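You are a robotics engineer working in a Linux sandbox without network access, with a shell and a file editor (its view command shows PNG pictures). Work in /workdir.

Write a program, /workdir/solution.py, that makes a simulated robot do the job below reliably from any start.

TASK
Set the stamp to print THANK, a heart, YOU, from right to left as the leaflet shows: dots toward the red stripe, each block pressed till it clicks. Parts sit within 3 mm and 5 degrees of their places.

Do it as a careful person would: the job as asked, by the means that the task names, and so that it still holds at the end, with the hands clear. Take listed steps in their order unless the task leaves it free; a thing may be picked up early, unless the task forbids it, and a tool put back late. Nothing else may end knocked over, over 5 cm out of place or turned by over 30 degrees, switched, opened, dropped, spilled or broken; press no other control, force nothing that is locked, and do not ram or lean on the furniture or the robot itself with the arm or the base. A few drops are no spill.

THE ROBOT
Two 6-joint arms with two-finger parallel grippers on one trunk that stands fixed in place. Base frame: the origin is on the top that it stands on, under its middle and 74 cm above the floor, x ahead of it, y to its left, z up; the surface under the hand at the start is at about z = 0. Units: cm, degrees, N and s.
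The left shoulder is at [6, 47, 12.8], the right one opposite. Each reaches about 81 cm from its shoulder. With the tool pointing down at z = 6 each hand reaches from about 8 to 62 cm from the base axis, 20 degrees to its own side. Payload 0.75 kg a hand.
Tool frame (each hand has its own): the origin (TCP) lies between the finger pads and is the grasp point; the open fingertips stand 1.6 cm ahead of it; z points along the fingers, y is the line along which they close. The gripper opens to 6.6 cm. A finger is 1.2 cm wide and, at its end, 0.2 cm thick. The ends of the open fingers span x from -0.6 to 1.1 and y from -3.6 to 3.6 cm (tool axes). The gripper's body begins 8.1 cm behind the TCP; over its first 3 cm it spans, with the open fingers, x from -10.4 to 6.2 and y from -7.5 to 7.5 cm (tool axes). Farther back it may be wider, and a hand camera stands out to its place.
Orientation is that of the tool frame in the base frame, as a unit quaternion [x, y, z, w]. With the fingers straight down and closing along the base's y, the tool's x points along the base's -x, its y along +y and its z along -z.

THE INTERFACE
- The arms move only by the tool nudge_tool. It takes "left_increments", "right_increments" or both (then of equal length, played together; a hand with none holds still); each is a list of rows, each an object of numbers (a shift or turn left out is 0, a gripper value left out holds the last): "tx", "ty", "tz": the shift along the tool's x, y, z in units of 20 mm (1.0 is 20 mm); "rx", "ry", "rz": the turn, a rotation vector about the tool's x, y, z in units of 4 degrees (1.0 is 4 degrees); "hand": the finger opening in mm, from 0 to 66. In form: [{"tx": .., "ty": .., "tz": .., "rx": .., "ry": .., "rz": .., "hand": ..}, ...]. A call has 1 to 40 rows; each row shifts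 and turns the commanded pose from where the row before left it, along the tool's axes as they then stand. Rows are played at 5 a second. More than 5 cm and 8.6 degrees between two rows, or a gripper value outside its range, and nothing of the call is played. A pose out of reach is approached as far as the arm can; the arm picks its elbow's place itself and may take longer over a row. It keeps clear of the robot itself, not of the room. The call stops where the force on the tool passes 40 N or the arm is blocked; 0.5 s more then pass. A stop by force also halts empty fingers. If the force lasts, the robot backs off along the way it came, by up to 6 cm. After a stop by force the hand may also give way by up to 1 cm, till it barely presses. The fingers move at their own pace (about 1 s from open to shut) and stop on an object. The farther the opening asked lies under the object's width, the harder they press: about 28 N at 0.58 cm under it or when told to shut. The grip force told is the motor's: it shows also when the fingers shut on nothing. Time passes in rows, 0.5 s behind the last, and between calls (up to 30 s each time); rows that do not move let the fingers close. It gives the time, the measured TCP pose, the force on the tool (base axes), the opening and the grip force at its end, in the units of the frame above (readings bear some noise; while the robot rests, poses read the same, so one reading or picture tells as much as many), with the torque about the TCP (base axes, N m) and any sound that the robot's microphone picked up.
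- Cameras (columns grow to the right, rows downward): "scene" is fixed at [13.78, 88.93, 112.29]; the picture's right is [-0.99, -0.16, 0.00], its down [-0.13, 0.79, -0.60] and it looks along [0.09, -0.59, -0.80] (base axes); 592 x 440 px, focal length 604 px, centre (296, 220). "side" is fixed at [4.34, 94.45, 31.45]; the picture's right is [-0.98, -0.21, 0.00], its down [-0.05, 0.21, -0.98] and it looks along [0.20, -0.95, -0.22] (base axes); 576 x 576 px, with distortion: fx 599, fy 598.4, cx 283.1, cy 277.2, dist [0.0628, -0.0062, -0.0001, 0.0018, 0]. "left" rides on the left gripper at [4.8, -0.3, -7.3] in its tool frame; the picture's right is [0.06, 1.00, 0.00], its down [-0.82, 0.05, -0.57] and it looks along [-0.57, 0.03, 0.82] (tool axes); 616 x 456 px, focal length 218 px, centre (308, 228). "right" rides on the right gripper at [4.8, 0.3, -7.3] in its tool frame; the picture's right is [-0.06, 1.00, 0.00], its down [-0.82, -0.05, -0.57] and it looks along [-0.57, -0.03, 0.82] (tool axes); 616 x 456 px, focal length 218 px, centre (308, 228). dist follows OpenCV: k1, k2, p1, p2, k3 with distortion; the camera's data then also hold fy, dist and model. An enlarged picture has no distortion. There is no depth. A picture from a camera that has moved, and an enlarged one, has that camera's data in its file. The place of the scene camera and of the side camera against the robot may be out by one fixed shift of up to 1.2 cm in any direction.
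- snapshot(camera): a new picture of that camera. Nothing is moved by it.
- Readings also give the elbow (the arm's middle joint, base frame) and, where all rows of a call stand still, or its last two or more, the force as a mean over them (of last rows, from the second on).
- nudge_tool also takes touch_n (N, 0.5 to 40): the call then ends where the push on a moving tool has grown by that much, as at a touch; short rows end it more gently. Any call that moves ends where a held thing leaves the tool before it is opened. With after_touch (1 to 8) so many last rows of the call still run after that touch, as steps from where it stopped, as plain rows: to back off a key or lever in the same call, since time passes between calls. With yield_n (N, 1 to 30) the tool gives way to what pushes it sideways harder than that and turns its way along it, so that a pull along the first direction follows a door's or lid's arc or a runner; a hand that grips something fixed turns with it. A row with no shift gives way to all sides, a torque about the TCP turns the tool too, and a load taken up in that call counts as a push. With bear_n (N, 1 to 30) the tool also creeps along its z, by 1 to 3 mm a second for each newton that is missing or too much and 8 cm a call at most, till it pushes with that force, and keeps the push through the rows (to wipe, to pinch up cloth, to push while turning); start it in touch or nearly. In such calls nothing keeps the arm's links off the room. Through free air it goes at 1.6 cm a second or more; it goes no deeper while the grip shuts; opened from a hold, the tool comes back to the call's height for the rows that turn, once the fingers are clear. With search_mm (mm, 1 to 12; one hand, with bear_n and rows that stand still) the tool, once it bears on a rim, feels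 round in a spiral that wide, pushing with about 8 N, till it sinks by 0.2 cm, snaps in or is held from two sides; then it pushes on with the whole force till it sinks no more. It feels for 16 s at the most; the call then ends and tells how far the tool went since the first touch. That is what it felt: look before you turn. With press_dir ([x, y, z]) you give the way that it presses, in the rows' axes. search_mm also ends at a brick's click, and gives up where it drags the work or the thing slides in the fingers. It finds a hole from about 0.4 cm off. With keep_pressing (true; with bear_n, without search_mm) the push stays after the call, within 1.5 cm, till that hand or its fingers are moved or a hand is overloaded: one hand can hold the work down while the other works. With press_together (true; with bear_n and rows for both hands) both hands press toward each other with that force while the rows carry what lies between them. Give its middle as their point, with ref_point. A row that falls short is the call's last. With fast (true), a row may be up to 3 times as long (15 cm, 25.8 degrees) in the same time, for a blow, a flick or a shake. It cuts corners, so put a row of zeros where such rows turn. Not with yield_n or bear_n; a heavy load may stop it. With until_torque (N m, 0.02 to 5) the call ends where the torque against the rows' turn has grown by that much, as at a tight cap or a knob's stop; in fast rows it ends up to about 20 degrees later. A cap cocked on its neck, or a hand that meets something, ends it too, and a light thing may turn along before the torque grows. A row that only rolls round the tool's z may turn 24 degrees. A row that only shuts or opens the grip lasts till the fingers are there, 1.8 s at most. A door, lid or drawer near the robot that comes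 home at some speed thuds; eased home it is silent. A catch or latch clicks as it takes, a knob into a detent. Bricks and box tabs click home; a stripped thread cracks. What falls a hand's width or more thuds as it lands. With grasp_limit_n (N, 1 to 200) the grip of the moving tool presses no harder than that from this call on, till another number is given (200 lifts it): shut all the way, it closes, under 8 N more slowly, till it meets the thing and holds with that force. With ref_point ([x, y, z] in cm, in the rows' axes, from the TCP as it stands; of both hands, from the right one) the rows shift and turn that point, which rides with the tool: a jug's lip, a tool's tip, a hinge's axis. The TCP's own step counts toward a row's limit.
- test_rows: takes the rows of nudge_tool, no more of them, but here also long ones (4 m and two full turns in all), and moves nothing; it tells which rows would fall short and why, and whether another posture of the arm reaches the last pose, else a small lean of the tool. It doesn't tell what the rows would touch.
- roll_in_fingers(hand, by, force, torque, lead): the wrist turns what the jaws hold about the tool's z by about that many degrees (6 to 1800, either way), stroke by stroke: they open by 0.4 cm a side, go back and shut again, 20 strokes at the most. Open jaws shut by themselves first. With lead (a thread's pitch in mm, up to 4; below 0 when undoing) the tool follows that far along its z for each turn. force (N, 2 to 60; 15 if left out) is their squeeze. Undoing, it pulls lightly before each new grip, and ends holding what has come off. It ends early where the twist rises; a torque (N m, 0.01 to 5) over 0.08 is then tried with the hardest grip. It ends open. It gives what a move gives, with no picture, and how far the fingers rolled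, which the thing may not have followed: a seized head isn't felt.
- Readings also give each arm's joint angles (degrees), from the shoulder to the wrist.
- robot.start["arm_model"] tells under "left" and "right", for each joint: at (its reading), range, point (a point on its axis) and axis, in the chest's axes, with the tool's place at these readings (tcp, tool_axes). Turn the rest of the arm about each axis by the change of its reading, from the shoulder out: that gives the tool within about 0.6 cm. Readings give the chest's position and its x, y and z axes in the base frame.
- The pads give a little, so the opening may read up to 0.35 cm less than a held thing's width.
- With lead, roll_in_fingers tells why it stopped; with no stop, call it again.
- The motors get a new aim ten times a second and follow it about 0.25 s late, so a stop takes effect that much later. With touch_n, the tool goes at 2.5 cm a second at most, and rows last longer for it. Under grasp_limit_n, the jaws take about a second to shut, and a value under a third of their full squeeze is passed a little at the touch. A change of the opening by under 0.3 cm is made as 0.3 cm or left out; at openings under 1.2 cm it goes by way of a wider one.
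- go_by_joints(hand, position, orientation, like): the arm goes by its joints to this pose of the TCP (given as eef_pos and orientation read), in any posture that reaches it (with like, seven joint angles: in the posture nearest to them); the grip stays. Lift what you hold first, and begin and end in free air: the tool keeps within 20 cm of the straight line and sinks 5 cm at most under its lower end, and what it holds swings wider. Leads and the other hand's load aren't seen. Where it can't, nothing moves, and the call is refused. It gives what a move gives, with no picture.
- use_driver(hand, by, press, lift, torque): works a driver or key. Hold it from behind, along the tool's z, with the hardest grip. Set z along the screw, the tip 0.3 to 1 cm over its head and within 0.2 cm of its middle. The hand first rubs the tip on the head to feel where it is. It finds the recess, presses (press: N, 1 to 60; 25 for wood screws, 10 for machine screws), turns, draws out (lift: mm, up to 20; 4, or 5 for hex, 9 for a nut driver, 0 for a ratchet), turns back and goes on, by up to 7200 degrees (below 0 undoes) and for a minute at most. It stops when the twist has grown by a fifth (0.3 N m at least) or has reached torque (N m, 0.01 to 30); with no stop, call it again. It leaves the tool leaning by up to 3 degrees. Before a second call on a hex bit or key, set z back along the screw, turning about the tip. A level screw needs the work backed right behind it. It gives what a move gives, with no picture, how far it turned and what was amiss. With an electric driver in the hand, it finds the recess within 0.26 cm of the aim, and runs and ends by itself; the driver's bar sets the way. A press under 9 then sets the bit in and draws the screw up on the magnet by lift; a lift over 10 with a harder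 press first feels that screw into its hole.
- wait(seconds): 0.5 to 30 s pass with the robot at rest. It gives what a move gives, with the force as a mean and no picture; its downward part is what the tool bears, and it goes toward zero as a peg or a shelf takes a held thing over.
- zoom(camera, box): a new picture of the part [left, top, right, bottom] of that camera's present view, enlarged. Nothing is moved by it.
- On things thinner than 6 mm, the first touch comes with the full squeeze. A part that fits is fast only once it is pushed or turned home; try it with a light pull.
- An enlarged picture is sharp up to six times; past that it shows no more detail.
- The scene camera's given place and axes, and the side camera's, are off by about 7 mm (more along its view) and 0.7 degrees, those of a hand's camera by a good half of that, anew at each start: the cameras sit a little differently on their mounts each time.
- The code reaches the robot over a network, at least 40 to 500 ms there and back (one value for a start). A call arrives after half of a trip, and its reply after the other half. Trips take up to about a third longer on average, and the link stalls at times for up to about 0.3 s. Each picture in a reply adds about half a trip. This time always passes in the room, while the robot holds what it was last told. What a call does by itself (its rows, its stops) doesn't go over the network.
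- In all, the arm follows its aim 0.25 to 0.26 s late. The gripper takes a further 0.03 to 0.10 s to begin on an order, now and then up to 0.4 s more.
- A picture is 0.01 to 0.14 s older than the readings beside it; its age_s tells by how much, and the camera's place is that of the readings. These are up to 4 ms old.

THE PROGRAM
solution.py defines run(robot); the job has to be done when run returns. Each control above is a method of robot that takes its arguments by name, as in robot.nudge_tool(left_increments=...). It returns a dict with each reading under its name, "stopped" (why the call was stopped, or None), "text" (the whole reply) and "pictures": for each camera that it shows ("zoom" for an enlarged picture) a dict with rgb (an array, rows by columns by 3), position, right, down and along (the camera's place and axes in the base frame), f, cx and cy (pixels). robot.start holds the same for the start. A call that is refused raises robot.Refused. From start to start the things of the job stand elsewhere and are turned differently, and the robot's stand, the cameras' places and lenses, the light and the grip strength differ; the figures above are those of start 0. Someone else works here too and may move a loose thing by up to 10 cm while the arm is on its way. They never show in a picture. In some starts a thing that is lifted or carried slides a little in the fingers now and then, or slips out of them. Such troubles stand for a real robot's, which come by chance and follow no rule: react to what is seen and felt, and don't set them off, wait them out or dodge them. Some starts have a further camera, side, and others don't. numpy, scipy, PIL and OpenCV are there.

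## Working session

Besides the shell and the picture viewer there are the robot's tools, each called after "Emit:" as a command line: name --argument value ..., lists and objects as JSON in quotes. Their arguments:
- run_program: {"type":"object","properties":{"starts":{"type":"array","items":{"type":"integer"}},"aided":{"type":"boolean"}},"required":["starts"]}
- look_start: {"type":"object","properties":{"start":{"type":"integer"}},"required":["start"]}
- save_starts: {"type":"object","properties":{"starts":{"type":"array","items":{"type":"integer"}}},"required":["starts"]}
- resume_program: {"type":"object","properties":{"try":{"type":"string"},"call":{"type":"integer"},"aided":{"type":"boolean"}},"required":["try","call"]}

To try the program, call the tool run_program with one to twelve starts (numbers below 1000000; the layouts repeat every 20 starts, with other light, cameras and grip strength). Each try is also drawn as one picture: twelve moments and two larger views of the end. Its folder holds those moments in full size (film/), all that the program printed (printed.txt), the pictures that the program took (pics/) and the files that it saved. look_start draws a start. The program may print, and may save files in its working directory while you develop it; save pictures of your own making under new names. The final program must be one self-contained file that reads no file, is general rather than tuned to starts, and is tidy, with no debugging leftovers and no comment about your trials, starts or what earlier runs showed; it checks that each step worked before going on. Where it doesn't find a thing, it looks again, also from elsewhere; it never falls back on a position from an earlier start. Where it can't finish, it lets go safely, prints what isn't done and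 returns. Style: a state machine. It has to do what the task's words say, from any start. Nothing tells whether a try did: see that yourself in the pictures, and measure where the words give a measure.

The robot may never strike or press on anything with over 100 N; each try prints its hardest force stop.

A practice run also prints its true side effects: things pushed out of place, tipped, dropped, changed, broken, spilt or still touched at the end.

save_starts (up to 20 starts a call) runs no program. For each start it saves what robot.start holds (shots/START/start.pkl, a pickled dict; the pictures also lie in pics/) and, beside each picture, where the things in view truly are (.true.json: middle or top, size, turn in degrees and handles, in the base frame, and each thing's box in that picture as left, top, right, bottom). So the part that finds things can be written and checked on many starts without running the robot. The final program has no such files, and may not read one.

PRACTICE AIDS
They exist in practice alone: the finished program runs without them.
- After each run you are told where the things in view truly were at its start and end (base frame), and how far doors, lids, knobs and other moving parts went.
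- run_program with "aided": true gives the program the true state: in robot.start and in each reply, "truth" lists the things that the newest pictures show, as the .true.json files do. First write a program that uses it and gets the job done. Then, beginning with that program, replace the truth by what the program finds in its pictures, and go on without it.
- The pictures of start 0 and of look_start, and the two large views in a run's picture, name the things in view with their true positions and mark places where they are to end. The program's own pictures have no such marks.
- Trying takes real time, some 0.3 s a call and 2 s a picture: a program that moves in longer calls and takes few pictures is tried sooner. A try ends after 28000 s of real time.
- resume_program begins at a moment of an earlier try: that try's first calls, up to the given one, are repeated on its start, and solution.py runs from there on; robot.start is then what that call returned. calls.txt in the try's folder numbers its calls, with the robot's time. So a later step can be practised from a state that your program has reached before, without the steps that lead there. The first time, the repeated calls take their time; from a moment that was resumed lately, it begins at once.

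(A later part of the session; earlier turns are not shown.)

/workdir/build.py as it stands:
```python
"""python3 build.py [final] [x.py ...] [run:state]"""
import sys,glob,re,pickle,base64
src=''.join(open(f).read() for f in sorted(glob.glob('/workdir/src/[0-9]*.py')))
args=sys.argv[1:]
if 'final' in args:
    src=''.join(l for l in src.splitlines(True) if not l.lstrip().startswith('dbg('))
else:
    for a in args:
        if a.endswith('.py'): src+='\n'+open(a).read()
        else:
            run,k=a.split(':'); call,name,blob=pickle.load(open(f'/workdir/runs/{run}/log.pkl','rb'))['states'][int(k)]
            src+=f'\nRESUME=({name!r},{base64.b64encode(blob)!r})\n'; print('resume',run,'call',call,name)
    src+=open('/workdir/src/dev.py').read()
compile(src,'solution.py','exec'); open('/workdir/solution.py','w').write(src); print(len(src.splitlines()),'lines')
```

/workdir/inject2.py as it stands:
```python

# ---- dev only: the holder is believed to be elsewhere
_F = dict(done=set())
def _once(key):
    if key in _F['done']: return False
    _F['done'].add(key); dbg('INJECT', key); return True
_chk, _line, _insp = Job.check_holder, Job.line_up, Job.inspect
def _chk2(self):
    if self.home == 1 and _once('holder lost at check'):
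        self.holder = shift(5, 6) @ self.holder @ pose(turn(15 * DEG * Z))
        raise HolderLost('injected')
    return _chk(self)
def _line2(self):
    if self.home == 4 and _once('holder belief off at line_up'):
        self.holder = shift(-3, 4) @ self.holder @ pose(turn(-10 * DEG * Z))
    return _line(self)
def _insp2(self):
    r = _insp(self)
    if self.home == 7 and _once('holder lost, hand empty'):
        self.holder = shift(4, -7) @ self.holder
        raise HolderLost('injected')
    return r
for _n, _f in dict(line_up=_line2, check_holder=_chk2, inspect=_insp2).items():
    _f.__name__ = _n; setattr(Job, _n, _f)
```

Emit:
run_program --starts '[73,78,86,90]'

```text
start 73: the program ran to its end; ended at 1265 s after 975 calls; force stops 0; side effects: none; picture: runs/022_start73/film.png
truly, at the start (base frame, cm): letter a block middle [32.5, 30.7, 2.3], turned -90.0 degrees; heart type block middle [37.0, 14.0, 1.7], turned 143.0 degrees; letter k block middle [20.1, 29.8, 1.7], turned 164.0 degrees; letter n block middle [20.3, 11.2, 1.7], turned -166.0 degrees; letter h block middle [37.5, -14.8, 1.7], turned 1.0 degrees; letter o block middle [33.6, -20.2, 1.7], turned 157.0 degrees; letter t block middle [39.4, -31.4, 1.7], turned 129.0 degrees; letter u block middle [27.7, -12.7, 1.7], turned 41.0 degrees; letter y block middle [24.3, -32.0, 1.7], turned -109.0 degrees; letter e block middle [32.5, 25.5, 2.3], turned -90.0 degrees; letter v block middle [25.0, -19.5, 2.3], turned -90.0 degrees; letter l block middle [25.0, 25.5, 2.3], turned -90.0 degrees; brown type holder middle [28.0, 3.0, 1.9], turned -90.0 degrees; blue project board middle [36.5, 3.0, 0.4], turned -90.0 degrees; stamp leaflet middle [67.5, 1.9, 13.3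], turned -91.0 degrees
truly, at the end (base frame, cm): letter a block middle [28.2, -1.7, 3.5], turned -90.0 degrees; heart type block middle [28.2, 4.9, 3.5], turned -90.0 degrees; letter k block middle [28.2, 2.7, 3.5], turned -90.0 degrees; letter n block middle [28.2, 0.5, 3.5], turned -90.0 degrees; letter h block middle [28.2, -3.9, 3.5], turned -90.0 degrees; letter o block middle [28.2, 9.3, 3.5], turned -90.0 degrees; letter t block middle [28.2, -6.1, 3.5], turned -90.0 degrees; letter u block middle [28.1, 11.5, 3.5], turned -90.0 degrees; letter y block middle [28.2, 7.1, 3.5], turned -90.0 degrees; letter e block middle [32.5, 25.5, 2.3], turned -90.0 degrees; letter l block middle [25.0, 25.5, 2.3], turned -90.0 degrees; letter v block middle [25.0, -19.5, 2.3], turned -90.0 degrees
real 1079 cpu 140 views 235 All nine blocks are set and have clicked.

start 78: the program ran to its end; ended at 1460 s after 1031 calls; force stops 0; side effects: none; picture: runs/022_start78/film.png
truly, at the start (base frame, cm): letter a block middle [24.7, 29.6, 1.7], turned -156.0 degrees; heart type block middle [22.5, 20.3, 2.3], turned -90.0 degrees; letter k block middle [12.5, 36.3, 1.7], turned 19.0 degrees; letter n block middle [5.6, 21.4, 0.9], turned -60.0 degrees; letter h block middle [24.1, -15.1, 1.7], turned -50.0 degrees; letter o block middle [22.5, -19.5, 2.3], turned -90.0 degrees; letter t block middle [27.7, -25.6, 1.7], turned -43.0 degrees; letter u block middle [15.5, -11.2, 1.7], turned 92.0 degrees; letter y block middle [8.7, -22.6, 0.9], turned -91.0 degrees; letter e block middle [22.5, 25.5, 2.3], turned -90.0 degrees; blue project board middle [26.5, 3.0, 0.4], turned -90.0 degrees; letter l block middle [15.0, 25.5, 2.3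], turned -90.0 degrees; brown type holder middle [18.0, 3.0, 1.9], turned -90.0 degrees; stamp leaflet middle [56.7, 6.6, 13.3], turned -90.0 degrees; letter v block middle [15.0, -19.5, 2.3], turned -90.0 degrees
truly, at the end (base frame, cm): letter a block middle [18.0, -2.0, 3.5], turned -90.0 degrees; heart type block middle [18.0, 4.6, 3.5], turned -90.0 degrees; letter k block middle [18.0, 2.4, 3.5], turned -89.0 degrees; letter n block middle [18.0, 0.2, 3.5], turned -90.0 degrees; letter h block middle [18.0, -4.2, 3.5], turned -90.0 degrees; letter o block middle [18.0, 9.0, 3.5], turned -90.0 degrees; letter t block middle [18.0, -6.4, 3.5], turned -90.0 degrees; letter u block middle [18.0, 11.2, 3.5], turned -90.0 degrees; letter y block middle [18.0, 6.8, 3.5], turned -90.0 degrees; letter e block middle [22.5, 25.5, 2.3], turned -90.0 degrees; letter l block middle [15.0, 25.5, 2.3], turned -90.0 degrees; letter v block middle [15.0, -19.5, 2.3], turned -90.0 degrees
real 1212 cpu 133 views 249 All nine blocks are set and have clicked.

start 86: the program ran to its end; ended at 1455 s after 991 calls; force stops 0; side effects: none; picture: runs/022_start86/film.png
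truly, at the start (base frame, cm): letter a block middle [25.7, 31.0, 1.7], turned -109.0 degrees; heart type block middle [22.1, 12.8, 1.7], turned 14.0 degrees; letter k block middle [18.6, 29.1, 1.7], turned -133.0 degrees; letter n block middle [16.9, 13.1, 1.7], turned 108.0 degrees; letter h block middle [24.2, -14.6, 1.7], turned -130.0 degrees; letter o block middle [27.5, -25.1, 1.7], turned 177.0 degrees; letter t block middle [22.8, -32.0, 1.7], turned 145.0 degrees; letter u block middle [7.3, -22.9, 0.9], turned -105.0 degrees; letter y block middle [15.4, -32.8, 1.7], turned -141.0 degrees; blue project board middle [26.5, -2.0, 0.4], turned -90.0 degrees; letter e block middle [22.5, 20.5, 2.3], turned -90.0 degrees; brown type holder middle [18.0, -2.0, 1.9], turned -90.0 degrees; stamp leaflet middle [57.8, -2.0, 13.3], turned -90.0 degrees; letter l block middle [15.0, 20.5, 2.3], turned -90.0 degrees; letter v block middle [15.0, -24.5, 2.3], turned -90.0 degrees
truly, at the end (base frame, cm): letter a block middle [18.1, -6.4, 3.5], turned -90.0 degrees; heart type block middle [18.1, 0.2, 3.5], turned -90.0 degrees; letter k block middle [18.1, -2.0, 3.5], turned -90.0 degrees; letter n block middle [18.1, -4.2, 3.5], turned -91.0 degrees; letter h block middle [18.0, -8.6, 3.5], turned -90.0 degrees; letter o block middle [18.1, 4.6, 3.5], turned -90.0 degrees; letter t block middle [18.0, -10.8, 3.5], turned -90.0 degrees; letter u block middle [18.1, 6.8, 3.5], turned -91.0 degrees; letter y block middle [18.1, 2.4, 3.5], turned -90.0 degrees; letter e block middle [22.5, 20.5, 2.3], turned -90.0 degrees; letter v block middle [15.0, -24.5, 2.3], turned -90.0 degrees; letter l block middle [15.0, 20.5, 2.3], turned -90.0 degrees
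real 1169 cpu 137 views 238 All nine blocks are set and have clicked.

start 90: the program ran to its end; ended at 1416 s after 1014 calls; force stops 0; side effects: none; picture: runs/022_start90/film.png
truly, at the start (base frame, cm): letter a block middle [41.7, 33.5, 1.7], turned 138.0 degrees; heart type block middle [36.6, 21.1, 1.7], turned 82.0 degrees; letter k block middle [25.5, 41.0, 0.9], turned -71.0 degrees; letter n block middle [28.4, 19.1, 1.7], turned 29.0 degrees; letter h block middle [35.0, -12.9, 1.7], turned -147.0 degrees; letter o block middle [32.1, -22.1, 1.7], turned -162.0 degrees; letter t block middle [37.7, -24.6, 1.7], turned 36.0 degrees; letter u block middle [15.8, -14.7, 0.9], turned -86.0 degrees; letter y block middle [20.2, -24.8, 1.7], turned -180.0 degrees; letter e block middle [32.5, 25.5, 2.3], turned -90.0 degrees; brown type holder middle [28.0, 3.0, 1.9], turned -90.0 degrees; letter v block middle [25.0, -19.5, 2.3], turned -90.0 degrees; blue project board middle [36.5, 3.0, 0.4], turned -90.0 degrees; letter l block middle [25.0, 25.5, 2.3], turned -90.0 degrees; stamp leaflet middle [65.2, 6.0, 13.3], turned -92.0 degrees
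truly, at the end (base frame, cm): letter a block middle [28.1, -1.4, 3.5], turned -90.0 degrees; heart type block middle [28.0, 5.2, 3.5], turned -90.0 degrees; letter k block middle [28.0, 3.0, 3.5], turned -90.0 degrees; letter n block middle [28.1, 0.8, 3.5], turned -90.0 degrees; letter h block middle [28.1, -3.6, 3.5], turned -90.0 degrees; letter o block middle [28.0, 9.6, 3.5], turned -90.0 degrees; letter t block middle [28.1, -5.8, 3.5], turned -90.0 degrees; letter u block middle [28.0, 11.8, 3.5], turned -90.0 degrees; letter y block middle [28.0, 7.4, 3.5], turned -90.0 degrees; letter e block middle [32.5, 25.5, 2.3], turned -90.0 degrees; letter l block middle [25.0, 25.5, 2.3], turned -90.0 degrees; letter v block middle [25.0, -19.5, 2.3], turned -90.0 degrees; brown type holder middle [28.0, 3.0, 1.9], turned -90.0 degrees
real 1155 cpu 146 views 248 All nine blocks are set and have clicked.
```

```bash
cd /workdir && python3 build.py final && python3 lint.py && cp solution.py /tmp/final023.py && diff /tmp/final020.py solution.py; grep -n -i -E "dbg|truth|start ?[0-9]|trial|run 0|open\(" solution.py
```

```text
1940 lines
unused in block_outline {'_reach'}
unused def run
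attrs never read set()
0 long lines
False False False
463a464,471
> def deepened(view, fit, boxes):
>     """The fit, or a better one farther from the camera: a shadow beside a block makes it look larger."""
>     ray = unit(fit.pose[:3, 3] - view.eye)
>     others = (fit_block(view, shift(*depth * ray) @ fit.pose, boxes, slack=0.12) for depth in (0.35, 0.7))
>     best = max(others, key=lambda other: other.share)
>     return best if best.share > fit.share + 0.05 and best.count > fit.count else fit
> 
> 
501c509
<     return None if best is None else rested(view, best, boxes)
---
>     return None if best is None else rested(view, deepened(view, best, boxes), boxes)
510,511c518,519
<     fit = max(fits, key=lambda fit: fit.share + fit.count / 500 - gap(fit.pose, guess)[1])
<     return rested(view, fit, boxes) if score > 0.35 and fit.share > 0.62 and fit.count > 60 else None
---
>     fit = deepened(view, max(fits, key=lambda fit: fit.share + fit.count / 500 - gap(fit.pose, guess)[1]), boxes)
>     return rested(view, fit, boxes) if score > 0.35 and fit.share > 0.6 and fit.count > 60 else None
1237a1246
>         self.holder_lost = False
1260,1261c1269,1270
<         if self.board is None:
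<             return Obstacles([(shift(30, 0, 2), np.array([40, 60, 2.0]))])
---
>         if self.board is None or self.holder_lost:  # then anything may stand anywhere
>             return Obstacles([(shift(30, 0, 2), np.array([40, 60, 2.0]))], self.board)
1342c1351,1352
<         for arm, (x, y), yaw in product(self.arms, ((20, 0.3), (32, 0.4)), (np.pi, 0.5, -0.5)):
---
>         arms = [arm for arm in self.arms if arm.held is not None] or self.arms
>         for arm, (x, y), yaw in product(arms, ((20, 0.3), (32, 0.4)), (np.pi, 0.5, -0.5)):
1349,1350c1359,1367
<         self.holder, self.trouble = level(fit.pose), None
<         return self.survey if self.board else self.calibrate
---
>         self.holder = level(fit.pose)
>         return self.regain_holder if self.board else self.calibrate
> 
>     def regain_holder(self):
>         """Takes the exact pose of a holder that was lost, and goes on with the work."""
>         if self.arm.held is None:
>             self.use(self.nearest_arm(self.seat(self.home)[:3, 3]))
>         self.holder, self.holder_lost = level(self.view_holder()), False
>         return self.choose if self.arm.held is None else self.carry_on
1418,1419d1434
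<         if isinstance(self.trouble, HolderLost):
<             return self.seek_holder
1831a1847
>         self.holder_lost |= isinstance(self.trouble, HolderLost)
1836a1853,1856
>         if arm.held is None and block is not None:
>             block.examined = False
>         if self.holder_lost:
>             return self.seek_holder
1838,1839d1857
<             if block is not None:
<                 block.examined = False
1841,1842d1858
<         if isinstance(self.trouble, HolderLost):
<             self.misses = MOST_MISSES
1896a1913
>         self.holder_lost = False
```

Emit:
run_program --starts '[100,101,102,103,104,105,106,107,108,109,110,111]'

```text
start 100: the program ran to its end; ended at 1218 s after 860 calls; force stops 0; side effects: none; picture: runs/023_start100/film.png
truly, at the start (base frame, cm): letter a block middle [35.1, 37.9, 1.7], turned 106.0 degrees; heart type block middle [32.5, 25.3, 2.3], turned -90.0 degrees; letter k block middle [20.5, 42.1, 1.7], turned -161.0 degrees; letter n block middle [28.5, 25.0, 1.7], turned -57.0 degrees; letter h block middle [34.0, -5.6, 1.7], turned 142.0 degrees; letter o block middle [32.5, -14.5, 2.3], turned -90.0 degrees; letter t block middle [32.5, -19.7, 2.3], turned -90.0 degrees; letter u block middle [15.6, -3.3, 0.9], turned 14.0 degrees; letter y block middle [15.3, -20.7, 0.9], turned -148.0 degrees; letter v block middle [25.0, -14.5, 2.3], turned -90.0 degrees; brown type holder middle [28.0, 8.0, 1.9], turned -90.0 degrees; blue project board middle [36.5, 8.0, 0.4], turned -90.0 degrees; letter e block middle [32.5, 30.5, 2.3], turned -90.0 degrees; letter l block middle [25.0, 30.5, 2.3], turned -90.0 degrees; stamp leaflet middle [66.9, 2.6, 13.3], turned -90.0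 degrees
truly, at the end (base frame, cm): letter a block middle [28.2, 3.6, 3.5], turned -90.0 degrees; heart type block middle [28.2, 10.2, 3.5], turned -90.0 degrees; letter k block middle [28.2, 8.0, 3.5], turned -90.0 degrees; letter n block middle [28.2, 5.8, 3.5], turned -90.0 degrees; letter h block middle [28.2, 1.4, 3.5], turned -90.0 degrees; letter o block middle [28.2, 14.6, 3.5], turned -90.0 degrees; letter t block middle [28.2, -0.8, 3.5], turned -91.0 degrees; letter u block middle [28.2, 16.8, 3.5], turned -90.0 degrees; letter y block middle [28.2, 12.4, 3.5], turned -90.0 degrees; letter e block middle [32.5, 30.5, 2.3], turned -90.0 degrees; letter l block middle [25.0, 30.5, 2.3], turned -90.0 degrees; letter v block middle [25.0, -14.5, 2.3], turned -90.0 degrees; brown type holder middle [28.2, 8.0, 1.9], turned -90.0 degrees; blue project board middle [36.5, 8.0, 0.4], turned -90.0 degrees
All nine blocks are set and have clicked.

start 101: the program ran to its end; ended at 2201 s after 1251 calls; force stops 0; side effects: none; picture: runs/023_start101/film.png
truly, at the start (base frame, cm): letter a block middle [22.5, 30.7, 2.3], turned -90.0 degrees; heart type block middle [22.5, 20.3, 2.3], turned -90.0 degrees; letter k block middle [5.1, 31.3, 0.9], turned -156.0 degrees; letter n block middle [8.0, 20.1, 0.9], turned -158.0 degrees; letter h block middle [25.3, -9.6, 1.7], turned 43.0 degrees; letter o block middle [24.7, -21.2, 1.7], turned -179.0 degrees; letter t block middle [22.8, -30.2, 1.7], turned 115.0 degrees; letter u block middle [6.9, -11.3, 0.9], turned -175.0 degrees; letter y block middle [9.4, -23.2, 1.5], turned -180.0 degrees; blue project board middle [26.5, 3.0, 0.4], turned -90.0 degrees; letter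 e block middle [22.5, 25.5, 2.3], turned -90.0 degrees; letter v block middle [15.0, -19.5, 2.3], turned -90.0 degrees; brown type holder middle [18.0, 3.0, 1.9], turned -90.0 degrees; letter l block middle [15.0, 25.5, 2.3], turned -90.0 degrees; stamp leaflet middle [55.8, -1.0, 13.3], turned -93.0 degrees
truly, at the end (base frame, cm): letter a block middle [18.0, -1.2, 3.5], turned -90.0 degrees; heart type block middle [22.5, 20.3, 2.3], turned -90.0 degrees; letter k block middle [-1.5, 37.7, 0.9], turned -165.0 degrees; letter n block middle [18.0, 1.0, 3.5], turned -90.0 degrees; letter h block middle [18.0, -3.4, 3.5], turned -90.0 degrees; letter o block middle [24.7, -21.2, 1.7], turned -179.0 degrees; letter t block middle [18.0, -5.6, 3.5], turned -90.0 degrees; letter u block middle [6.9, -11.3, 0.9], turned -175.0 degrees; letter y block middle [9.3, -23.2, 1.5], turned -180.0 degrees; letter e block middle [22.5, 25.5, 2.3], turned -90.0 degrees; letter l block middle [15.0, 25.5, 2.3], turned -90.0 degrees; letter v block middle [15.0, -19.5, 2.3], turned -90.0 degrees
Not done: not set: K, heart, Y, O, U (no way to take the block was found)

start 102: the program ran to its end; ended at 1138 s after 860 calls; force stops 0; side effects: none; picture: runs/023_start102/film.png
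truly, at the start (base frame, cm): letter a block middle [35.7, 29.3, 1.7], turned 66.0 degrees; heart type block middle [27.5, 20.3, 2.3], turned -90.0 degrees; letter k block middle [22.1, 35.7, 1.7], turned 80.0 degrees; letter n block middle [13.1, 22.7, 1.3], turned -143.0 degrees; letter h block middle [27.5, -14.3, 2.3], turned -90.0 degrees; letter o block middle [28.6, -18.5, 1.7], turned 90.0 degrees; letter t block middle [32.4, -21.9, 1.7], turned -79.0 degrees; letter u block middle [13.4, -9.0, 0.9], turned 26.0 degrees; letter y block middle [18.8, -29.4, 1.7], turned -21.0 degrees; letter v block middle [20.0, -19.5, 2.3], turned -90.0 degrees; letter e block middle [27.5, 25.5, 2.3], turned -90.0 degrees; letter l block middle [20.0, 25.5, 2.3], turned -90.0 degrees; brown type holder middle [23.0, 3.0, 1.9], turned -90.0 degrees; blue project board middle [31.5, 3.0, 0.4], turned -90.0 degrees; stamp leaflet middle [60.9, 2.3, 13.3], turned -91.0 degrees
truly, at the end (base frame, cm): letter a block middle [23.1, -1.5, 3.5], turned -90.0 degrees; heart type block middle [23.1, 5.1, 3.5], turned -90.0 degrees; letter k block middle [23.1, 2.9, 3.5], turned -90.0 degrees; letter n block middle [23.1, 0.7, 3.5], turned -90.0 degrees; letter h block middle [23.1, -3.7, 3.5], turned -90.0 degrees; letter o block middle [23.1, 9.5, 3.5], turned -89.0 degrees; letter t block middle [23.1, -5.9, 3.5], turned -90.0 degrees; letter u block middle [23.1, 11.7, 3.5], turned -90.0 degrees; letter y block middle [23.1, 7.3, 3.5], turned -90.0 degrees; letter e block middle [27.5, 25.5, 2.3], turned -90.0 degrees; letter l block middle [20.0, 25.5, 2.3], turned -90.0 degrees; letter v block middle [20.0, -19.5, 2.3], turned -90.0 degrees
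All nine blocks are set and have clicked.

start 103: the program ran to its end; ended at 1199 s after 934 calls; force stops 0; side effects: none; picture: runs/023_start103/film.png
truly, at the start (base frame, cm): letter a block middle [22.5, 25.7, 2.3], turned -90.0 degrees; heart type block middle [22.5, 15.3, 2.3], turned -90.0 degrees; letter k block middle [5.0, 24.4, 0.9], turned -180.0 degrees; letter n block middle [6.0, 8.0, 0.9], turned -158.0 degrees; letter h block middle [26.5, -14.3, 1.7], turned -10.0 degrees; letter o block middle [26.9, -26.7, 1.7], turned 12.0 degrees; letter t block middle [29.1, -32.8, 1.7], turned 91.0 degrees; letter u block middle [17.6, -20.2, 1.7], turned -58.0 degrees; letter y block middle [10.6, -29.0, 1.7], turned -176.0 degrees; blue project board middle [26.5, -2.0, 0.4], turned -90.0 degrees; stamp leaflet middle [56.7, -3.9, 13.3], turned -94.0 degrees; brown type holder middle [18.0, -2.0, 1.9], turned -90.0 degrees; letter e block middle [22.5, 20.5, 2.3], turned -90.0 degrees; letter v block middle [15.0, -24.5, 2.3], turned -90.0 degrees; letter l block middle [15.0, 20.5, 2.3], turned -90.0 degrees
truly, at the end (base frame, cm): letter a block middle [18.2, -6.4, 3.5], turned -90.0 degrees; heart type block middle [18.2, 0.2, 3.5], turned -90.0 degrees; letter k block middle [18.2, -2.0, 3.5], turned -91.0 degrees; letter n block middle [18.2, -4.2, 3.5], turned -91.0 degrees; letter h block middle [18.2, -8.6, 3.5], turned -90.0 degrees; letter o block middle [18.2, 4.6, 3.5], turned -90.0 degrees; letter t block middle [18.2, -10.8, 3.5], turned -90.0 degrees; letter u block middle [18.2, 6.8, 3.5], turned -90.0 degrees; letter y block middle [18.2, 2.4, 3.5], turned -90.0 degrees; letter e block middle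 [22.5, 20.5, 2.3], turned -90.0 degrees; letter v block middle [15.0, -24.5, 2.3], turned -90.0 degrees; letter l block middle [15.0, 20.5, 2.3], turned -90.0 degrees
All nine blocks are set and have clicked.

start 104: the program ran to its end; ended at 1649 s after 999 calls; force stops 0; side effects: type y is still touched; picture: runs/023_start104/film.png
truly, at the start (base frame, cm): letter a block middle [29.9, 31.0, 1.7], turned -163.0 degrees; heart type block middle [24.6, 15.6, 1.7], turned -111.0 degrees; letter k block middle [15.5, 32.8, 1.7], turned 94.0 degrees; letter n block middle [15.0, 15.3, 2.3], turned -90.0 degrees; letter h block middle [22.5, -19.3, 2.3], turned -90.0 degrees; letter o block middle [22.5, -24.5, 2.3], turned -90.0 degrees; letter t block middle [27.3, -27.0, 1.7], turned 92.0 degrees; letter u block middle [7.9, -13.0, 0.9], turned 137.0 degrees; letter y block middle [8.4, -31.5, 0.9], turned -107.0 degrees; blue project board middle [26.5, -2.0, 0.4], turned -90.0 degrees; stamp leaflet middle [57.8, 2.8, 13.3], turned -89.0 degrees; letter e block middle [22.5, 20.5, 2.3], turned -90.0 degrees; letter v block middle [15.0, -24.5, 2.3], turned -90.0 degrees; brown type holder middle [18.0, -2.0, 1.9], turned -90.0 degrees; letter l block middle [15.0, 20.5, 2.3], turned -90.0 degrees
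truly, at the end (base frame, cm): letter a block middle [17.9, -6.1, 3.5], turned -90.0 degrees; heart type block middle [18.0, 0.5, 3.5], turned -90.0 degrees; letter k block middle [18.0, -1.7, 3.5], turned -90.0 degrees; letter n block middle [18.0, -3.9, 3.5], turned -90.0 degrees; letter h block middle [17.9, -8.3, 3.5], turned -90.0 degrees; letter o block middle [22.5, -24.5, 2.3], turned -90.0 degrees; letter t block middle [17.9, -10.5, 3.5], turned -90.0 degrees; letter u block middle [7.9, -13.0, 0.9], turned 137.0 degrees; letter y block middle [8.2, -31.4, 4.6], turned -47.0 degrees; letter v block middle [15.0, -24.5, 2.3], turned -90.0 degrees; brown type holder middle [18.0, -1.7, 1.9], turned -90.0 degrees; letter e block middle [22.5, 20.5, 2.3], turned -90.0 degrees; blue project board middle [26.5, -2.0, 0.4], turned -90.0 degrees; letter l block middle [15.0, 20.5, 2.3], turned -90.0 degrees
Not done: there is no free spot for the block; not set: Y, O, U (no way to take the block was found)

start 105: the program ran to its end; ended at 1447 s after 933 calls; force stops 0; side effects: none; picture: runs/023_start105/film.png
truly, at the start (base frame, cm): letter a block middle [32.5, 25.7, 2.3], turned -90.0 degrees; heart type block middle [32.5, 15.3, 2.3], turned -90.0 degrees; letter k block middle [15.3, 27.6, 0.9], turned -93.0 degrees; letter n block middle [17.4, 6.3, 0.9], turned 87.0 degrees; letter h block middle [37.5, -16.1, 1.7], turned -168.0 degrees; letter o block middle [35.5, -23.5, 1.7], turned 120.0 degrees; letter t block middle [32.3, -35.2, 1.7], turned -71.0 degrees; letter u block middle [28.0, -20.1, 1.7], turned 68.0 degrees; letter y block middle [27.5, -28.3, 1.7], turned 164.0 degrees; letter e block middle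 [32.5, 20.5, 2.3], turned -90.0 degrees; letter l block middle [25.0, 20.5, 2.3], turned -90.0 degrees; brown type holder middle [28.0, -2.0, 1.9], turned -90.0 degrees; blue project board middle [36.5, -2.0, 0.4], turned -90.0 degrees; letter v block middle [25.0, -24.5, 2.3], turned -90.0 degrees; stamp leaflet middle [66.4, -2.7, 13.3], turned -86.0 degrees
truly, at the end (base frame, cm): letter a block middle [28.3, -6.7, 3.5], turned -90.0 degrees; heart type block middle [28.3, -0.1, 3.5], turned -90.0 degrees; letter k block middle [28.3, -2.3, 3.5], turned -90.0 degrees; letter n block middle [28.3, -4.5, 3.5], turned -90.0 degrees; letter h block middle [28.3, -8.9, 3.5], turned -90.0 degrees; letter o block middle [28.3, 4.3, 3.5], turned -90.0 degrees; letter t block middle [28.3, -11.1, 3.5], turned -90.0 degrees; letter u block middle [28.3, 6.5, 3.5], turned -90.0 degrees; letter y block middle [28.3, 2.1, 3.5], turned -90.0 degrees; letter v block middle [25.0, -24.5, 2.3], turned -90.0 degrees; letter e block middle [32.5, 20.5, 2.3], turned -90.0 degrees; letter l block middle [25.0, 20.5, 2.3], turned -90.0 degrees
All nine blocks are set and have clicked.

start 106: the program ran to its end; ended at 1396 s after 922 calls; force stops 0; side effects: none; picture: runs/023_start106/film.png
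truly, at the start (base frame, cm): letter a block middle [25.7, 31.0, 1.7], turned -109.0 degrees; heart type block middle [22.1, 12.8, 1.7], turned 14.0 degrees; letter k block middle [18.6, 29.1, 1.7], turned -133.0 degrees; letter n block middle [16.9, 13.1, 1.7], turned 108.0 degrees; letter h block middle [24.2, -14.6, 1.7], turned -130.0 degrees; letter o block middle [27.5, -25.1, 1.7], turned 177.0 degrees; letter t block middle [22.8, -32.0, 1.7], turned 145.0 degrees; letter u block middle [7.3, -22.9, 0.9], turned -105.0 degrees; letter y block middle [15.4, -32.8, 1.7], turned -141.0 degrees; letter e block middle [22.5, 20.5, 2.3], turned -90.0 degrees; blue project board middle [26.5, -2.0, 0.4], turned -90.0 degrees; brown type holder middle [18.0, -2.0, 1.9], turned -90.0 degrees; stamp leaflet middle [57.8, -2.0, 13.3], turned -90.0 degrees; letter l block middle [15.0, 20.5, 2.3], turned -90.0 degrees; letter v block middle [15.0, -24.5, 2.3], turned -90.0 degrees
truly, at the end (base frame, cm): letter a block middle [18.1, -6.6, 3.5], turned -90.0 degrees; heart type block middle [18.1, 0.0, 3.5], turned -90.0 degrees; letter k block middle [18.1, -2.2, 3.5], turned -90.0 degrees; letter n block middle [18.1, -4.4, 3.5], turned -90.0 degrees; letter h block middle [18.1, -8.8, 3.5], turned -90.0 degrees; letter o block middle [18.2, 4.4, 3.5], turned -90.0 degrees; letter t block middle [18.1, -11.0, 3.5], turned -90.0 degrees; letter u block middle [18.2, 6.6, 3.5], turned -91.0 degrees; letter y block middle [18.1, 2.2, 3.5], turned -90.0 degrees; letter e block middle [22.5, 20.5, 2.3], turned -90.0 degrees; letter v block middle [15.0, -24.5, 2.3], turned -90.0 degrees; letter l block middle [15.0, 20.5, 2.3], turned -90.0 degrees
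All nine blocks are set and have clicked.

start 107: the program ran to its end; ended at 1397 s after 973 calls; force stops 0; side effects: none; picture: runs/023_start107/film.png
truly, at the start (base frame, cm): letter a block middle [42.1, 16.7, 1.7], turned -47.0 degrees; heart type block middle [36.7, 6.7, 1.7], turned -115.0 degrees; letter k block middle [25.2, 22.7, 1.7], turned -99.0 degrees; letter n block middle [30.4, 3.3, 1.7], turned 165.0 degrees; letter h block middle [37.0, -22.8, 1.7], turned -143.0 degrees; letter o block middle [32.5, -34.5, 2.3], turned -90.0 degrees; letter t block middle [38.2, -37.0, 1.7], turned -169.0 degrees; letter u block middle [20.3, -28.0, 1.7], turned 178.0 degrees; letter y block middle [27.9, -44.3, 1.7], turned -135.0 degrees; letter v block middle [25.0, -34.5, 2.3], turned -90.0 degrees; brown type holder middle [28.0, -12.0, 1.9], turned -90.0 degrees; blue project board middle [36.5, -12.0, 0.4], turned -90.0 degrees; teal box lid flap middle [40.0, 76.4, 0.2], turned to 0.0 degrees (shut 90.0, open 0.0)
truly, at the end (base frame, cm): letter a block middle [28.1, -16.4, 3.5], turned -90.0 degrees; heart type block middle [28.1, -9.8, 3.5], turned -90.0 degrees; letter k block middle [28.1, -12.0, 3.5], turned -90.0 degrees; letter n block middle [28.1, -14.2, 3.5], turned -90.0 degrees; letter h block middle [28.1, -18.6, 3.5], turned -90.0 degrees; letter o block middle [28.0, -5.4, 3.5], turned -90.0 degrees; letter t block middle [28.1, -20.8, 3.5], turned -90.0 degrees; letter u block middle [28.0, -3.2, 3.5], turned -90.0 degrees; letter y block middle [28.1, -7.6, 3.5], turned -90.0 degrees; letter v block middle [25.0, -34.5, 2.3], turned -90.0 degrees; brown type holder middle [28.1, -12.0, 1.9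], turned -90.0 degrees; letter e block middle [32.5, 10.5, 2.3], turned -90.0 degrees; letter l block middle [25.0, 10.5, 2.3], turned -90.0 degrees; blue project board middle [36.5, -12.0, 0.4], turned -90.0 degrees; teal box lid flap middle [40.0, 76.4, 0.2], turned to 0.0 degrees (shut 90.0, open 0.0)
truly, parts that move: teal box lid flap turns from 90 (shut) to 0 (open) degrees: 0 at the start, 0 to 0 on the way, 0 at the end
All nine blocks are set and have clicked.

start 108: the program ran to its end; ended at 1767 s after 1055 calls; force stops 0; side effects: none; picture: runs/023_start108/film.png
truly, at the start (base frame, cm): letter a block middle [29.6, 22.7, 1.7], turned 83.0 degrees; heart type block middle [31.7, 10.3, 1.7], turned 77.0 degrees; letter k block middle [17.0, 26.3, 1.7], turned 166.0 degrees; letter n block middle [13.3, 12.1, 1.3], turned -154.0 degrees; letter h block middle [31.6, -22.1, 1.7], turned 59.0 degrees; letter o block middle [29.2, -29.2, 1.7], turned -14.0 degrees; letter t block middle [31.3, -33.7, 1.7], turned 75.0 degrees; letter u block middle [12.9, -17.6, 1.2], turned -167.0 degrees; letter y block middle [23.8, -35.7, 1.7], turned 17.0 degrees; letter e block middle [27.5, 15.5, 2.3], turned -90.0 degrees; blue project board middle [31.5, -7.0, 0.4], turned -90.0 degrees; letter l block middle [20.0, 15.5, 2.3], turned -90.0 degrees; brown type holder middle [23.0, -7.0, 1.9], turned -90.0 degrees; letter v block middle [20.0, -29.5, 2.3], turned -90.0 degrees; stamp leaflet middle [60.6, -2.4, 13.3], turned -90.0 degrees
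truly, at the end (base frame, cm): letter a block middle [23.0, -11.3, 3.5], turned -90.0 degrees; heart type block middle [23.0, -4.7, 3.5], turned -90.0 degrees; letter k block middle [23.0, -6.9, 3.5], turned -90.0 degrees; letter n block middle [23.0, -9.1, 3.5], turned -90.0 degrees; letter h block middle [23.0, -13.5, 3.5], turned -90.0 degrees; letter o block middle [23.0, -0.3, 3.5], turned -90.0 degrees; letter t block middle [23.0, -15.7, 3.5], turned -90.0 degrees; letter u block middle [23.1, 1.9, 3.5], turned -90.0 degrees; letter y block middle [23.0, -2.5, 3.5], turned -90.0 degrees; letter v block middle [20.0, -29.5, 2.3], turned -90.0 degrees; letter e block middle [27.5, 15.5, 2.3], turned -90.0 degrees; letter l block middle [20.0, 15.5, 2.3], turned -90.0 degrees; blue project board middle [31.5, -7.0, 0.4], turned -90.0 degrees; brown type holder middle [23.0, -6.9, 1.9], turned -90.0 degrees
All nine blocks are set and have clicked.

start 109: the program ran to its end; ended at 1995 s after 1423 calls; force stops 0; side effects: none; picture: runs/023_start109/film.png
truly, at the start (base frame, cm): letter a block middle [27.5, 20.7, 2.3], turned -90.0 degrees; heart type block middle [32.0, 8.3, 1.7], turned -93.0 degrees; letter k block middle [10.2, 17.2, 0.9], turned 86.0 degrees; letter n block middle [13.3, 1.6, 1.3], turned -105.0 degrees; letter h block middle [30.9, -25.9, 1.7], turned 24.0 degrees; letter o block middle [31.9, -31.6, 1.7], turned -55.0 degrees; letter t block middle [28.6, -39.1, 1.7], turned 91.0 degrees; letter u block middle [17.0, -25.3, 1.7], turned 166.0 degrees; letter y block middle [22.9, -40.8, 1.7], turned -103.0 degrees; letter v block middle [20.0, -29.5, 2.3], turned -90.0 degrees; letter e block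 middle [27.5, 15.5, 2.3], turned -90.0 degrees; brown type holder middle [23.0, -7.0, 1.9], turned -90.0 degrees; blue project board middle [31.5, -7.0, 0.4], turned -90.0 degrees; stamp leaflet middle [59.5, -15.8, 13.3], turned -91.0 degrees; teal box lid flap middle [35.0, 81.4, 0.2], turned to 0.0 degrees (shut 90.0, open 0.0); letter l block middle [20.0, 15.5, 2.3], turned -90.0 degrees
truly, at the end (base frame, cm): letter a block middle [23.1, -11.1, 3.5], turned -90.0 degrees; heart type block middle [23.2, -4.5, 3.5], turned -90.0 degrees; letter k block middle [23.2, -6.7, 3.5], turned -90.0 degrees; letter n block middle [23.1, -8.9, 3.5], turned -90.0 degrees; letter h block middle [23.1, -13.3, 3.5], turned -90.0 degrees; letter o block middle [23.2, -0.1, 3.5], turned -90.0 degrees; letter t block middle [23.1, -15.5, 3.5], turned -90.0 degrees; letter u block middle [23.2, 2.1, 3.5], turned -90.0 degrees; letter y block middle [23.2, -2.3, 3.5], turned -90.0 degrees; letter v block middle [20.0, -29.5, 2.3], turned -90.0 degrees; letter e block middle [27.5, 15.6, 2.3], turned -90.0 degrees; letter l block middle [20.0, 15.5, 2.3], turned -90.0 degrees; stamp leaflet middle [59.5, -15.8, 13.3], turned -91.0 degrees; blue project board middle [31.5, -6.9, 0.4], turned -90.0 degrees; brown type holder middle [23.2, -6.7, 1.9], turned -90.0 degrees
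truly, parts that move: teal box lid flap turns from 90 (shut) to 0 (open) degrees: 0 at the start, 0 to 0 on the way, 0 at the end
All nine blocks are set and have clicked.

start 110: the program ran to its end; ended at 1346 s after 1002 calls; force stops 0; side effects: none; picture: runs/023_start110/film.png
truly, at the start (base frame, cm): letter a block middle [41.7, 33.5, 1.7], turned 138.0 degrees; heart type block middle [36.6, 21.1, 1.7], turned 82.0 degrees; letter k block middle [25.5, 41.0, 0.9], turned -71.0 degrees; letter n block middle [28.4, 19.1, 1.7], turned 29.0 degrees; letter h block middle [35.0, -12.9, 1.7], turned -147.0 degrees; letter o block middle [32.1, -22.1, 1.7], turned -162.0 degrees; letter t block middle [37.7, -24.6, 1.7], turned 36.0 degrees; letter u block middle [15.8, -14.7, 0.9], turned -86.0 degrees; letter y block middle [20.2, -24.8, 1.7], turned -180.0 degrees; letter v block middle [25.0, -19.5, 2.3], turned -90.0 degrees; letter e block middle [32.5, 25.5, 2.3], turned -90.0 degrees; letter l block middle [25.0, 25.5, 2.3], turned -90.0 degrees; brown type holder middle [28.0, 3.0, 1.9], turned -90.0 degrees; blue project board middle [36.5, 3.0, 0.4], turned -90.0 degrees; stamp leaflet middle [65.2, 6.0, 13.3], turned -92.0 degrees
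truly, at the end (base frame, cm): letter a block middle [28.2, -1.6, 3.5], turned -90.0 degrees; heart type block middle [28.1, 5.0, 3.5], turned -90.0 degrees; letter k block middle [28.1, 2.8, 3.5], turned -90.0 degrees; letter n block middle [28.1, 0.6, 3.5], turned -90.0 degrees; letter h block middle [28.2, -3.8, 3.5], turned -90.0 degrees; letter o block middle [28.1, 9.4, 3.5], turned -90.0 degrees; letter t block middle [28.2, -6.0, 3.5], turned -90.0 degrees; letter u block middle [28.1, 11.6, 3.5], turned -90.0 degrees; letter y block middle [28.1, 7.2, 3.5], turned -90.0 degrees; letter e block middle [32.5, 25.5, 2.3], turned -90.0 degrees; letter l block middle [25.0, 25.5, 2.3], turned -90.0 degrees; letter v block middle [25.0, -19.5, 2.3], turned -90.0 degrees
All nine blocks are set and have clicked.

start 111: the program ran to its end; ended at 1457 s after 943 calls; force stops 0; side effects: none; picture: runs/023_start111/film.png
truly, at the start (base frame, cm): letter a block middle [35.3, 29.6, 1.7], turned -73.0 degrees; heart type block middle [35.5, 17.2, 1.7], turned 68.0 degrees; letter k block middle [20.3, 30.1, 1.7], turned 167.0 degrees; letter n block middle [20.5, 14.9, 1.7], turned -168.0 degrees; letter h block middle [34.2, -12.3, 1.7], turned -102.0 degrees; letter o block middle [32.5, -19.5, 2.3], turned -90.0 degrees; letter t block middle [32.5, -24.7, 2.3], turned -90.0 degrees; letter u block middle [18.2, -7.2, 0.9], turned -120.0 degrees; letter y block middle [21.5, -25.2, 1.7], turned 112.0 degrees; brown type holder middle [28.0, 3.0, 1.9], turned -90.0 degrees; blue project board middle [36.5, 3.0, 0.4], turned -90.0 degrees; letter v block middle [25.0, -19.5, 2.3], turned -90.0 degrees; letter e block middle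 [32.5, 25.5, 2.3], turned -90.0 degrees; letter l block middle [25.0, 25.5, 2.3], turned -90.0 degrees; stamp leaflet middle [66.9, 0.1, 13.3], turned -86.0 degrees
truly, at the end (base frame, cm): letter a block middle [28.3, -1.5, 3.5], turned -90.0 degrees; heart type block middle [28.2, 5.1, 3.5], turned -90.0 degrees; letter k block middle [28.2, 2.9, 3.5], turned -90.0 degrees; letter n block middle [28.3, 0.7, 3.5], turned -90.0 degrees; letter h block middle [28.3, -3.7, 3.5], turned -90.0 degrees; letter o block middle [28.2, 9.5, 3.5], turned -90.0 degrees; letter t block middle [28.3, -5.9, 3.5], turned -90.0 degrees; letter u block middle [28.2, 11.7, 3.5], turned -90.0 degrees; letter y block middle [28.2, 7.3, 3.5], turned -90.0 degrees; letter e block middle [32.5, 25.5, 2.3], turned -90.0 degrees; letter l block middle [25.0, 25.5, 2.3], turned -90.0 degrees; letter v block middle [25.0, -19.5, 2.3], turned -90.0 degrees
All nine blocks are set and have clicked.
```

View /workdir/runs/023_start101/film.png

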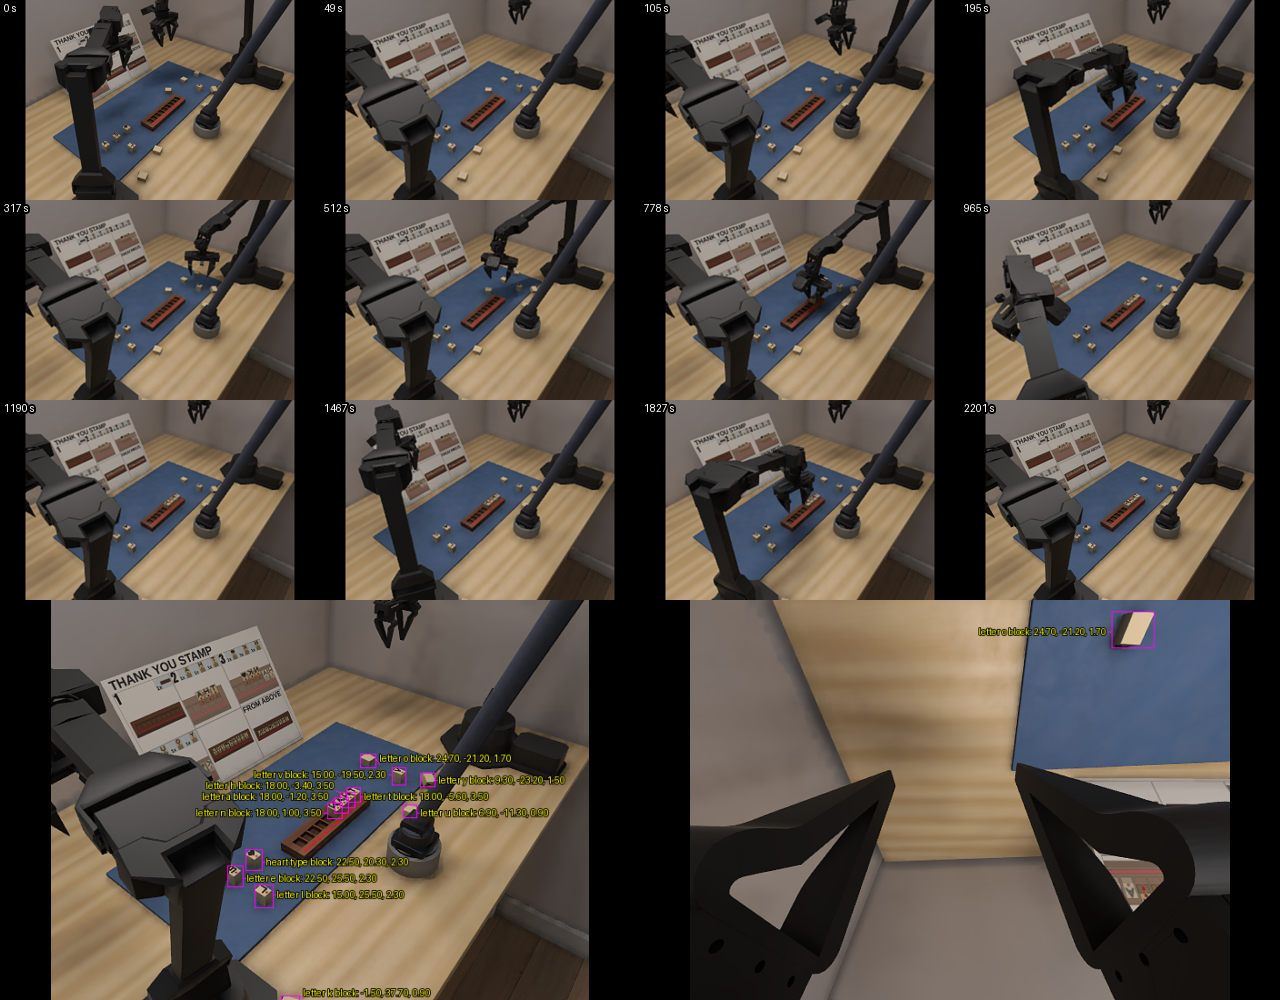

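View /workdir/runs/023_start104/film.png

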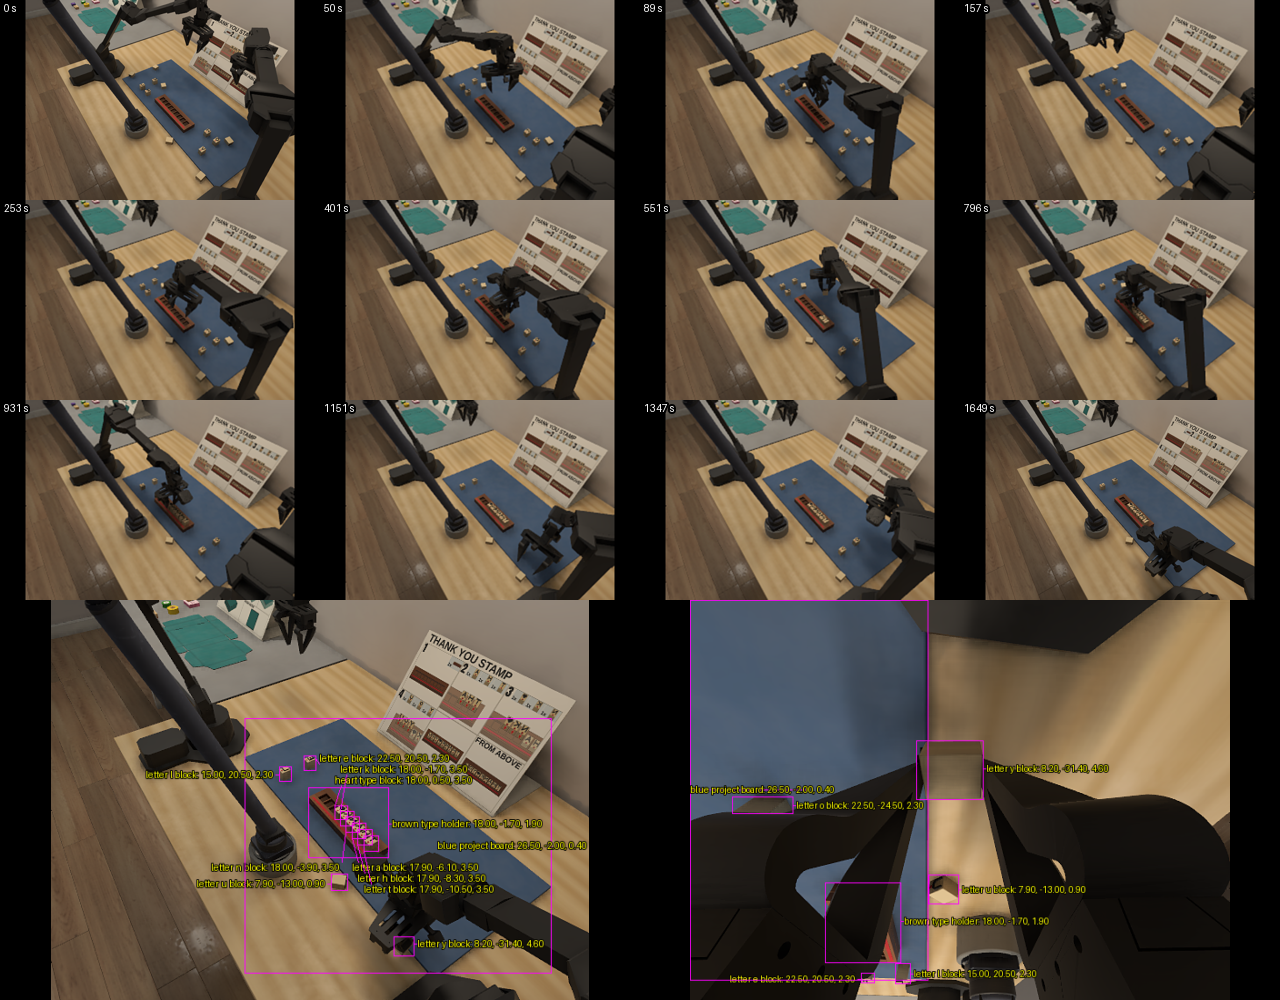

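```bash
cd /workdir; tail -150 runs/023_start104/calls.txt | awk '{printf "%s:%s:%s ", $1,$2,substr($4,1,4)} END{print ""}'; ls runs/023_start104/pics | tail -20
```

```text
850:1356.6:nudg 851:1356.8:snap 852:1357.1:test 853:1359.5:nudg 854:1359.7:snap 855:1360.1:test 856:1362.8:nudg 857:1363.0:snap 858:1363.3:test 859:1366.9:nudg 860:1367.1:snap 861:1367.5:test 862:1371.8:nudg 863:1372.0:snap 864:1372.3:test 865:1379.1:nudg 866:1379.3:snap 867:1379.6:test 868:1385.8:nudg 869:1386.0:test 870:1390.5:nudg 871:1390.7:snap 872:1391.1:test 873:1394.2:nudg 874:1394.4:snap 875:1394.7:test 876:1397.8:nudg 877:1398.1:snap 878:1398.4:test 879:1402.1:nudg 880:1402.3:snap 881:1402.7:test 882:1406.8:nudg 883:1407.0:snap 884:1407.3:test 885:1413.9:nudg 886:1414.1:snap 887:1442.6:test 888:1446.3:nudg 889:1446.6:zoom 890:1447.7:test 891:1453.2:nudg 892:1453.4:zoom 893:1454.5:test 894:1460.0:nudg 895:1460.2:zoom 896:1461.4:test 897:1463.9:nudg 898:1464.1:zoom 899:1465.2:test 900:1468.6:nudg 901:1468.8:zoom 902:1469.9:test 903:1476.6:nudg 904:1476.9:zoom 905:1477.9:test 906:1483.5:nudg 907:1483.7:test 908:1491.0:nudg 909:1491.2:zoom 910:1491.9:test 911:1494.2:nudg 912:1494.5:zoom 913:1495.5:test 914:1498.6:nudg 915:1498.8:zoom 916:1499.9:test 917:1502.4:nudg 918:1502.6:zoom 919:1503.3:test 920:1505.8:nudg 921:1506.1:zoom 922:1506.7:test 923:1509.5:nudg 924:1509.7:zoom 925:1510.8:test 926:1519.5:nudg 927:1520.4:nudg 928:1520.7:zoom 929:1521.7:test 930:1529.0:nudg 931:1529.2:zoom 932:1529.9:test 933:1533.6:nudg 934:1533.8:zoom 935:1535.0:test 936:1537.5:nudg 937:1537.7:zoom 938:1538.8:test 939:1540.8:nudg 940:1541.0:zoom 941:1542.1:test 942:1544.6:nudg 943:1544.8:zoom 944:1547.2:test 945:1549.7:test 946:1552.8:test 947:1555.3:test 948:1559.1:test 949:1563.5:test 950:1567.1:test 951:1570.1:test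 952:1571.9:test 953:1576.0:nudg 954:1576.2:zoom 955:1576.8:snap 956:1578.4:nudg 957:1578.6:zoom 958:1579.9:nudg 959:1581.1:nudg 960:1582.3:nudg 961:1583.4:nudg 962:1584.8:nudg 963:1586.1:nudg 964:1588.0:nudg 965:1588.2:zoom 966:1589.5:zoom 967:1591.0:zoom 968:1592.6:zoom 969:1594.2:zoom 970:1595.7:zoom 971:1597.3:zoom 972:1598.8:zoom 973:1600.4:zoom 974:1602.2:zoom 975:1603.9:zoom 976:1605.6:zoom 977:1607.2:zoom 978:1609.1:zoom 979:1611.0:zoom 980:1612.9:zoom 981:1614.8:zoom 982:1616.7:zoom 983:1618.5:zoom 984:1620.6:zoom 985:1622.5:zoom 986:1624.3:zoom 987:1626.3:zoom 988:1628.2:zoom 989:1629.9:zoom 990:1631.7:zoom 991:1633.5:zoom 992:1635.3:zoom 993:1637.3:zoom 994:1639.1:zoom 995:1641.2:zoom 996:1643.1:zoom 997:1645.0:zoom 998:1647.0:zoom 999:1649.0:zoom 
968_zoom.json
968_zoom.png
971_zoom.json
971_zoom.png
974_zoom.json
974_zoom.png
977_zoom.json
977_zoom.png
980_zoom.json
980_zoom.png
983_zoom.json
983_zoom.png
988_zoom.json
988_zoom.png
991_zoom.json
991_zoom.png
994_zoom.json
994_zoom.png
997_zoom.json
997_zoom.png
```

```bash
cd /workdir && python3 build.py
```

```text
2044 lines
```

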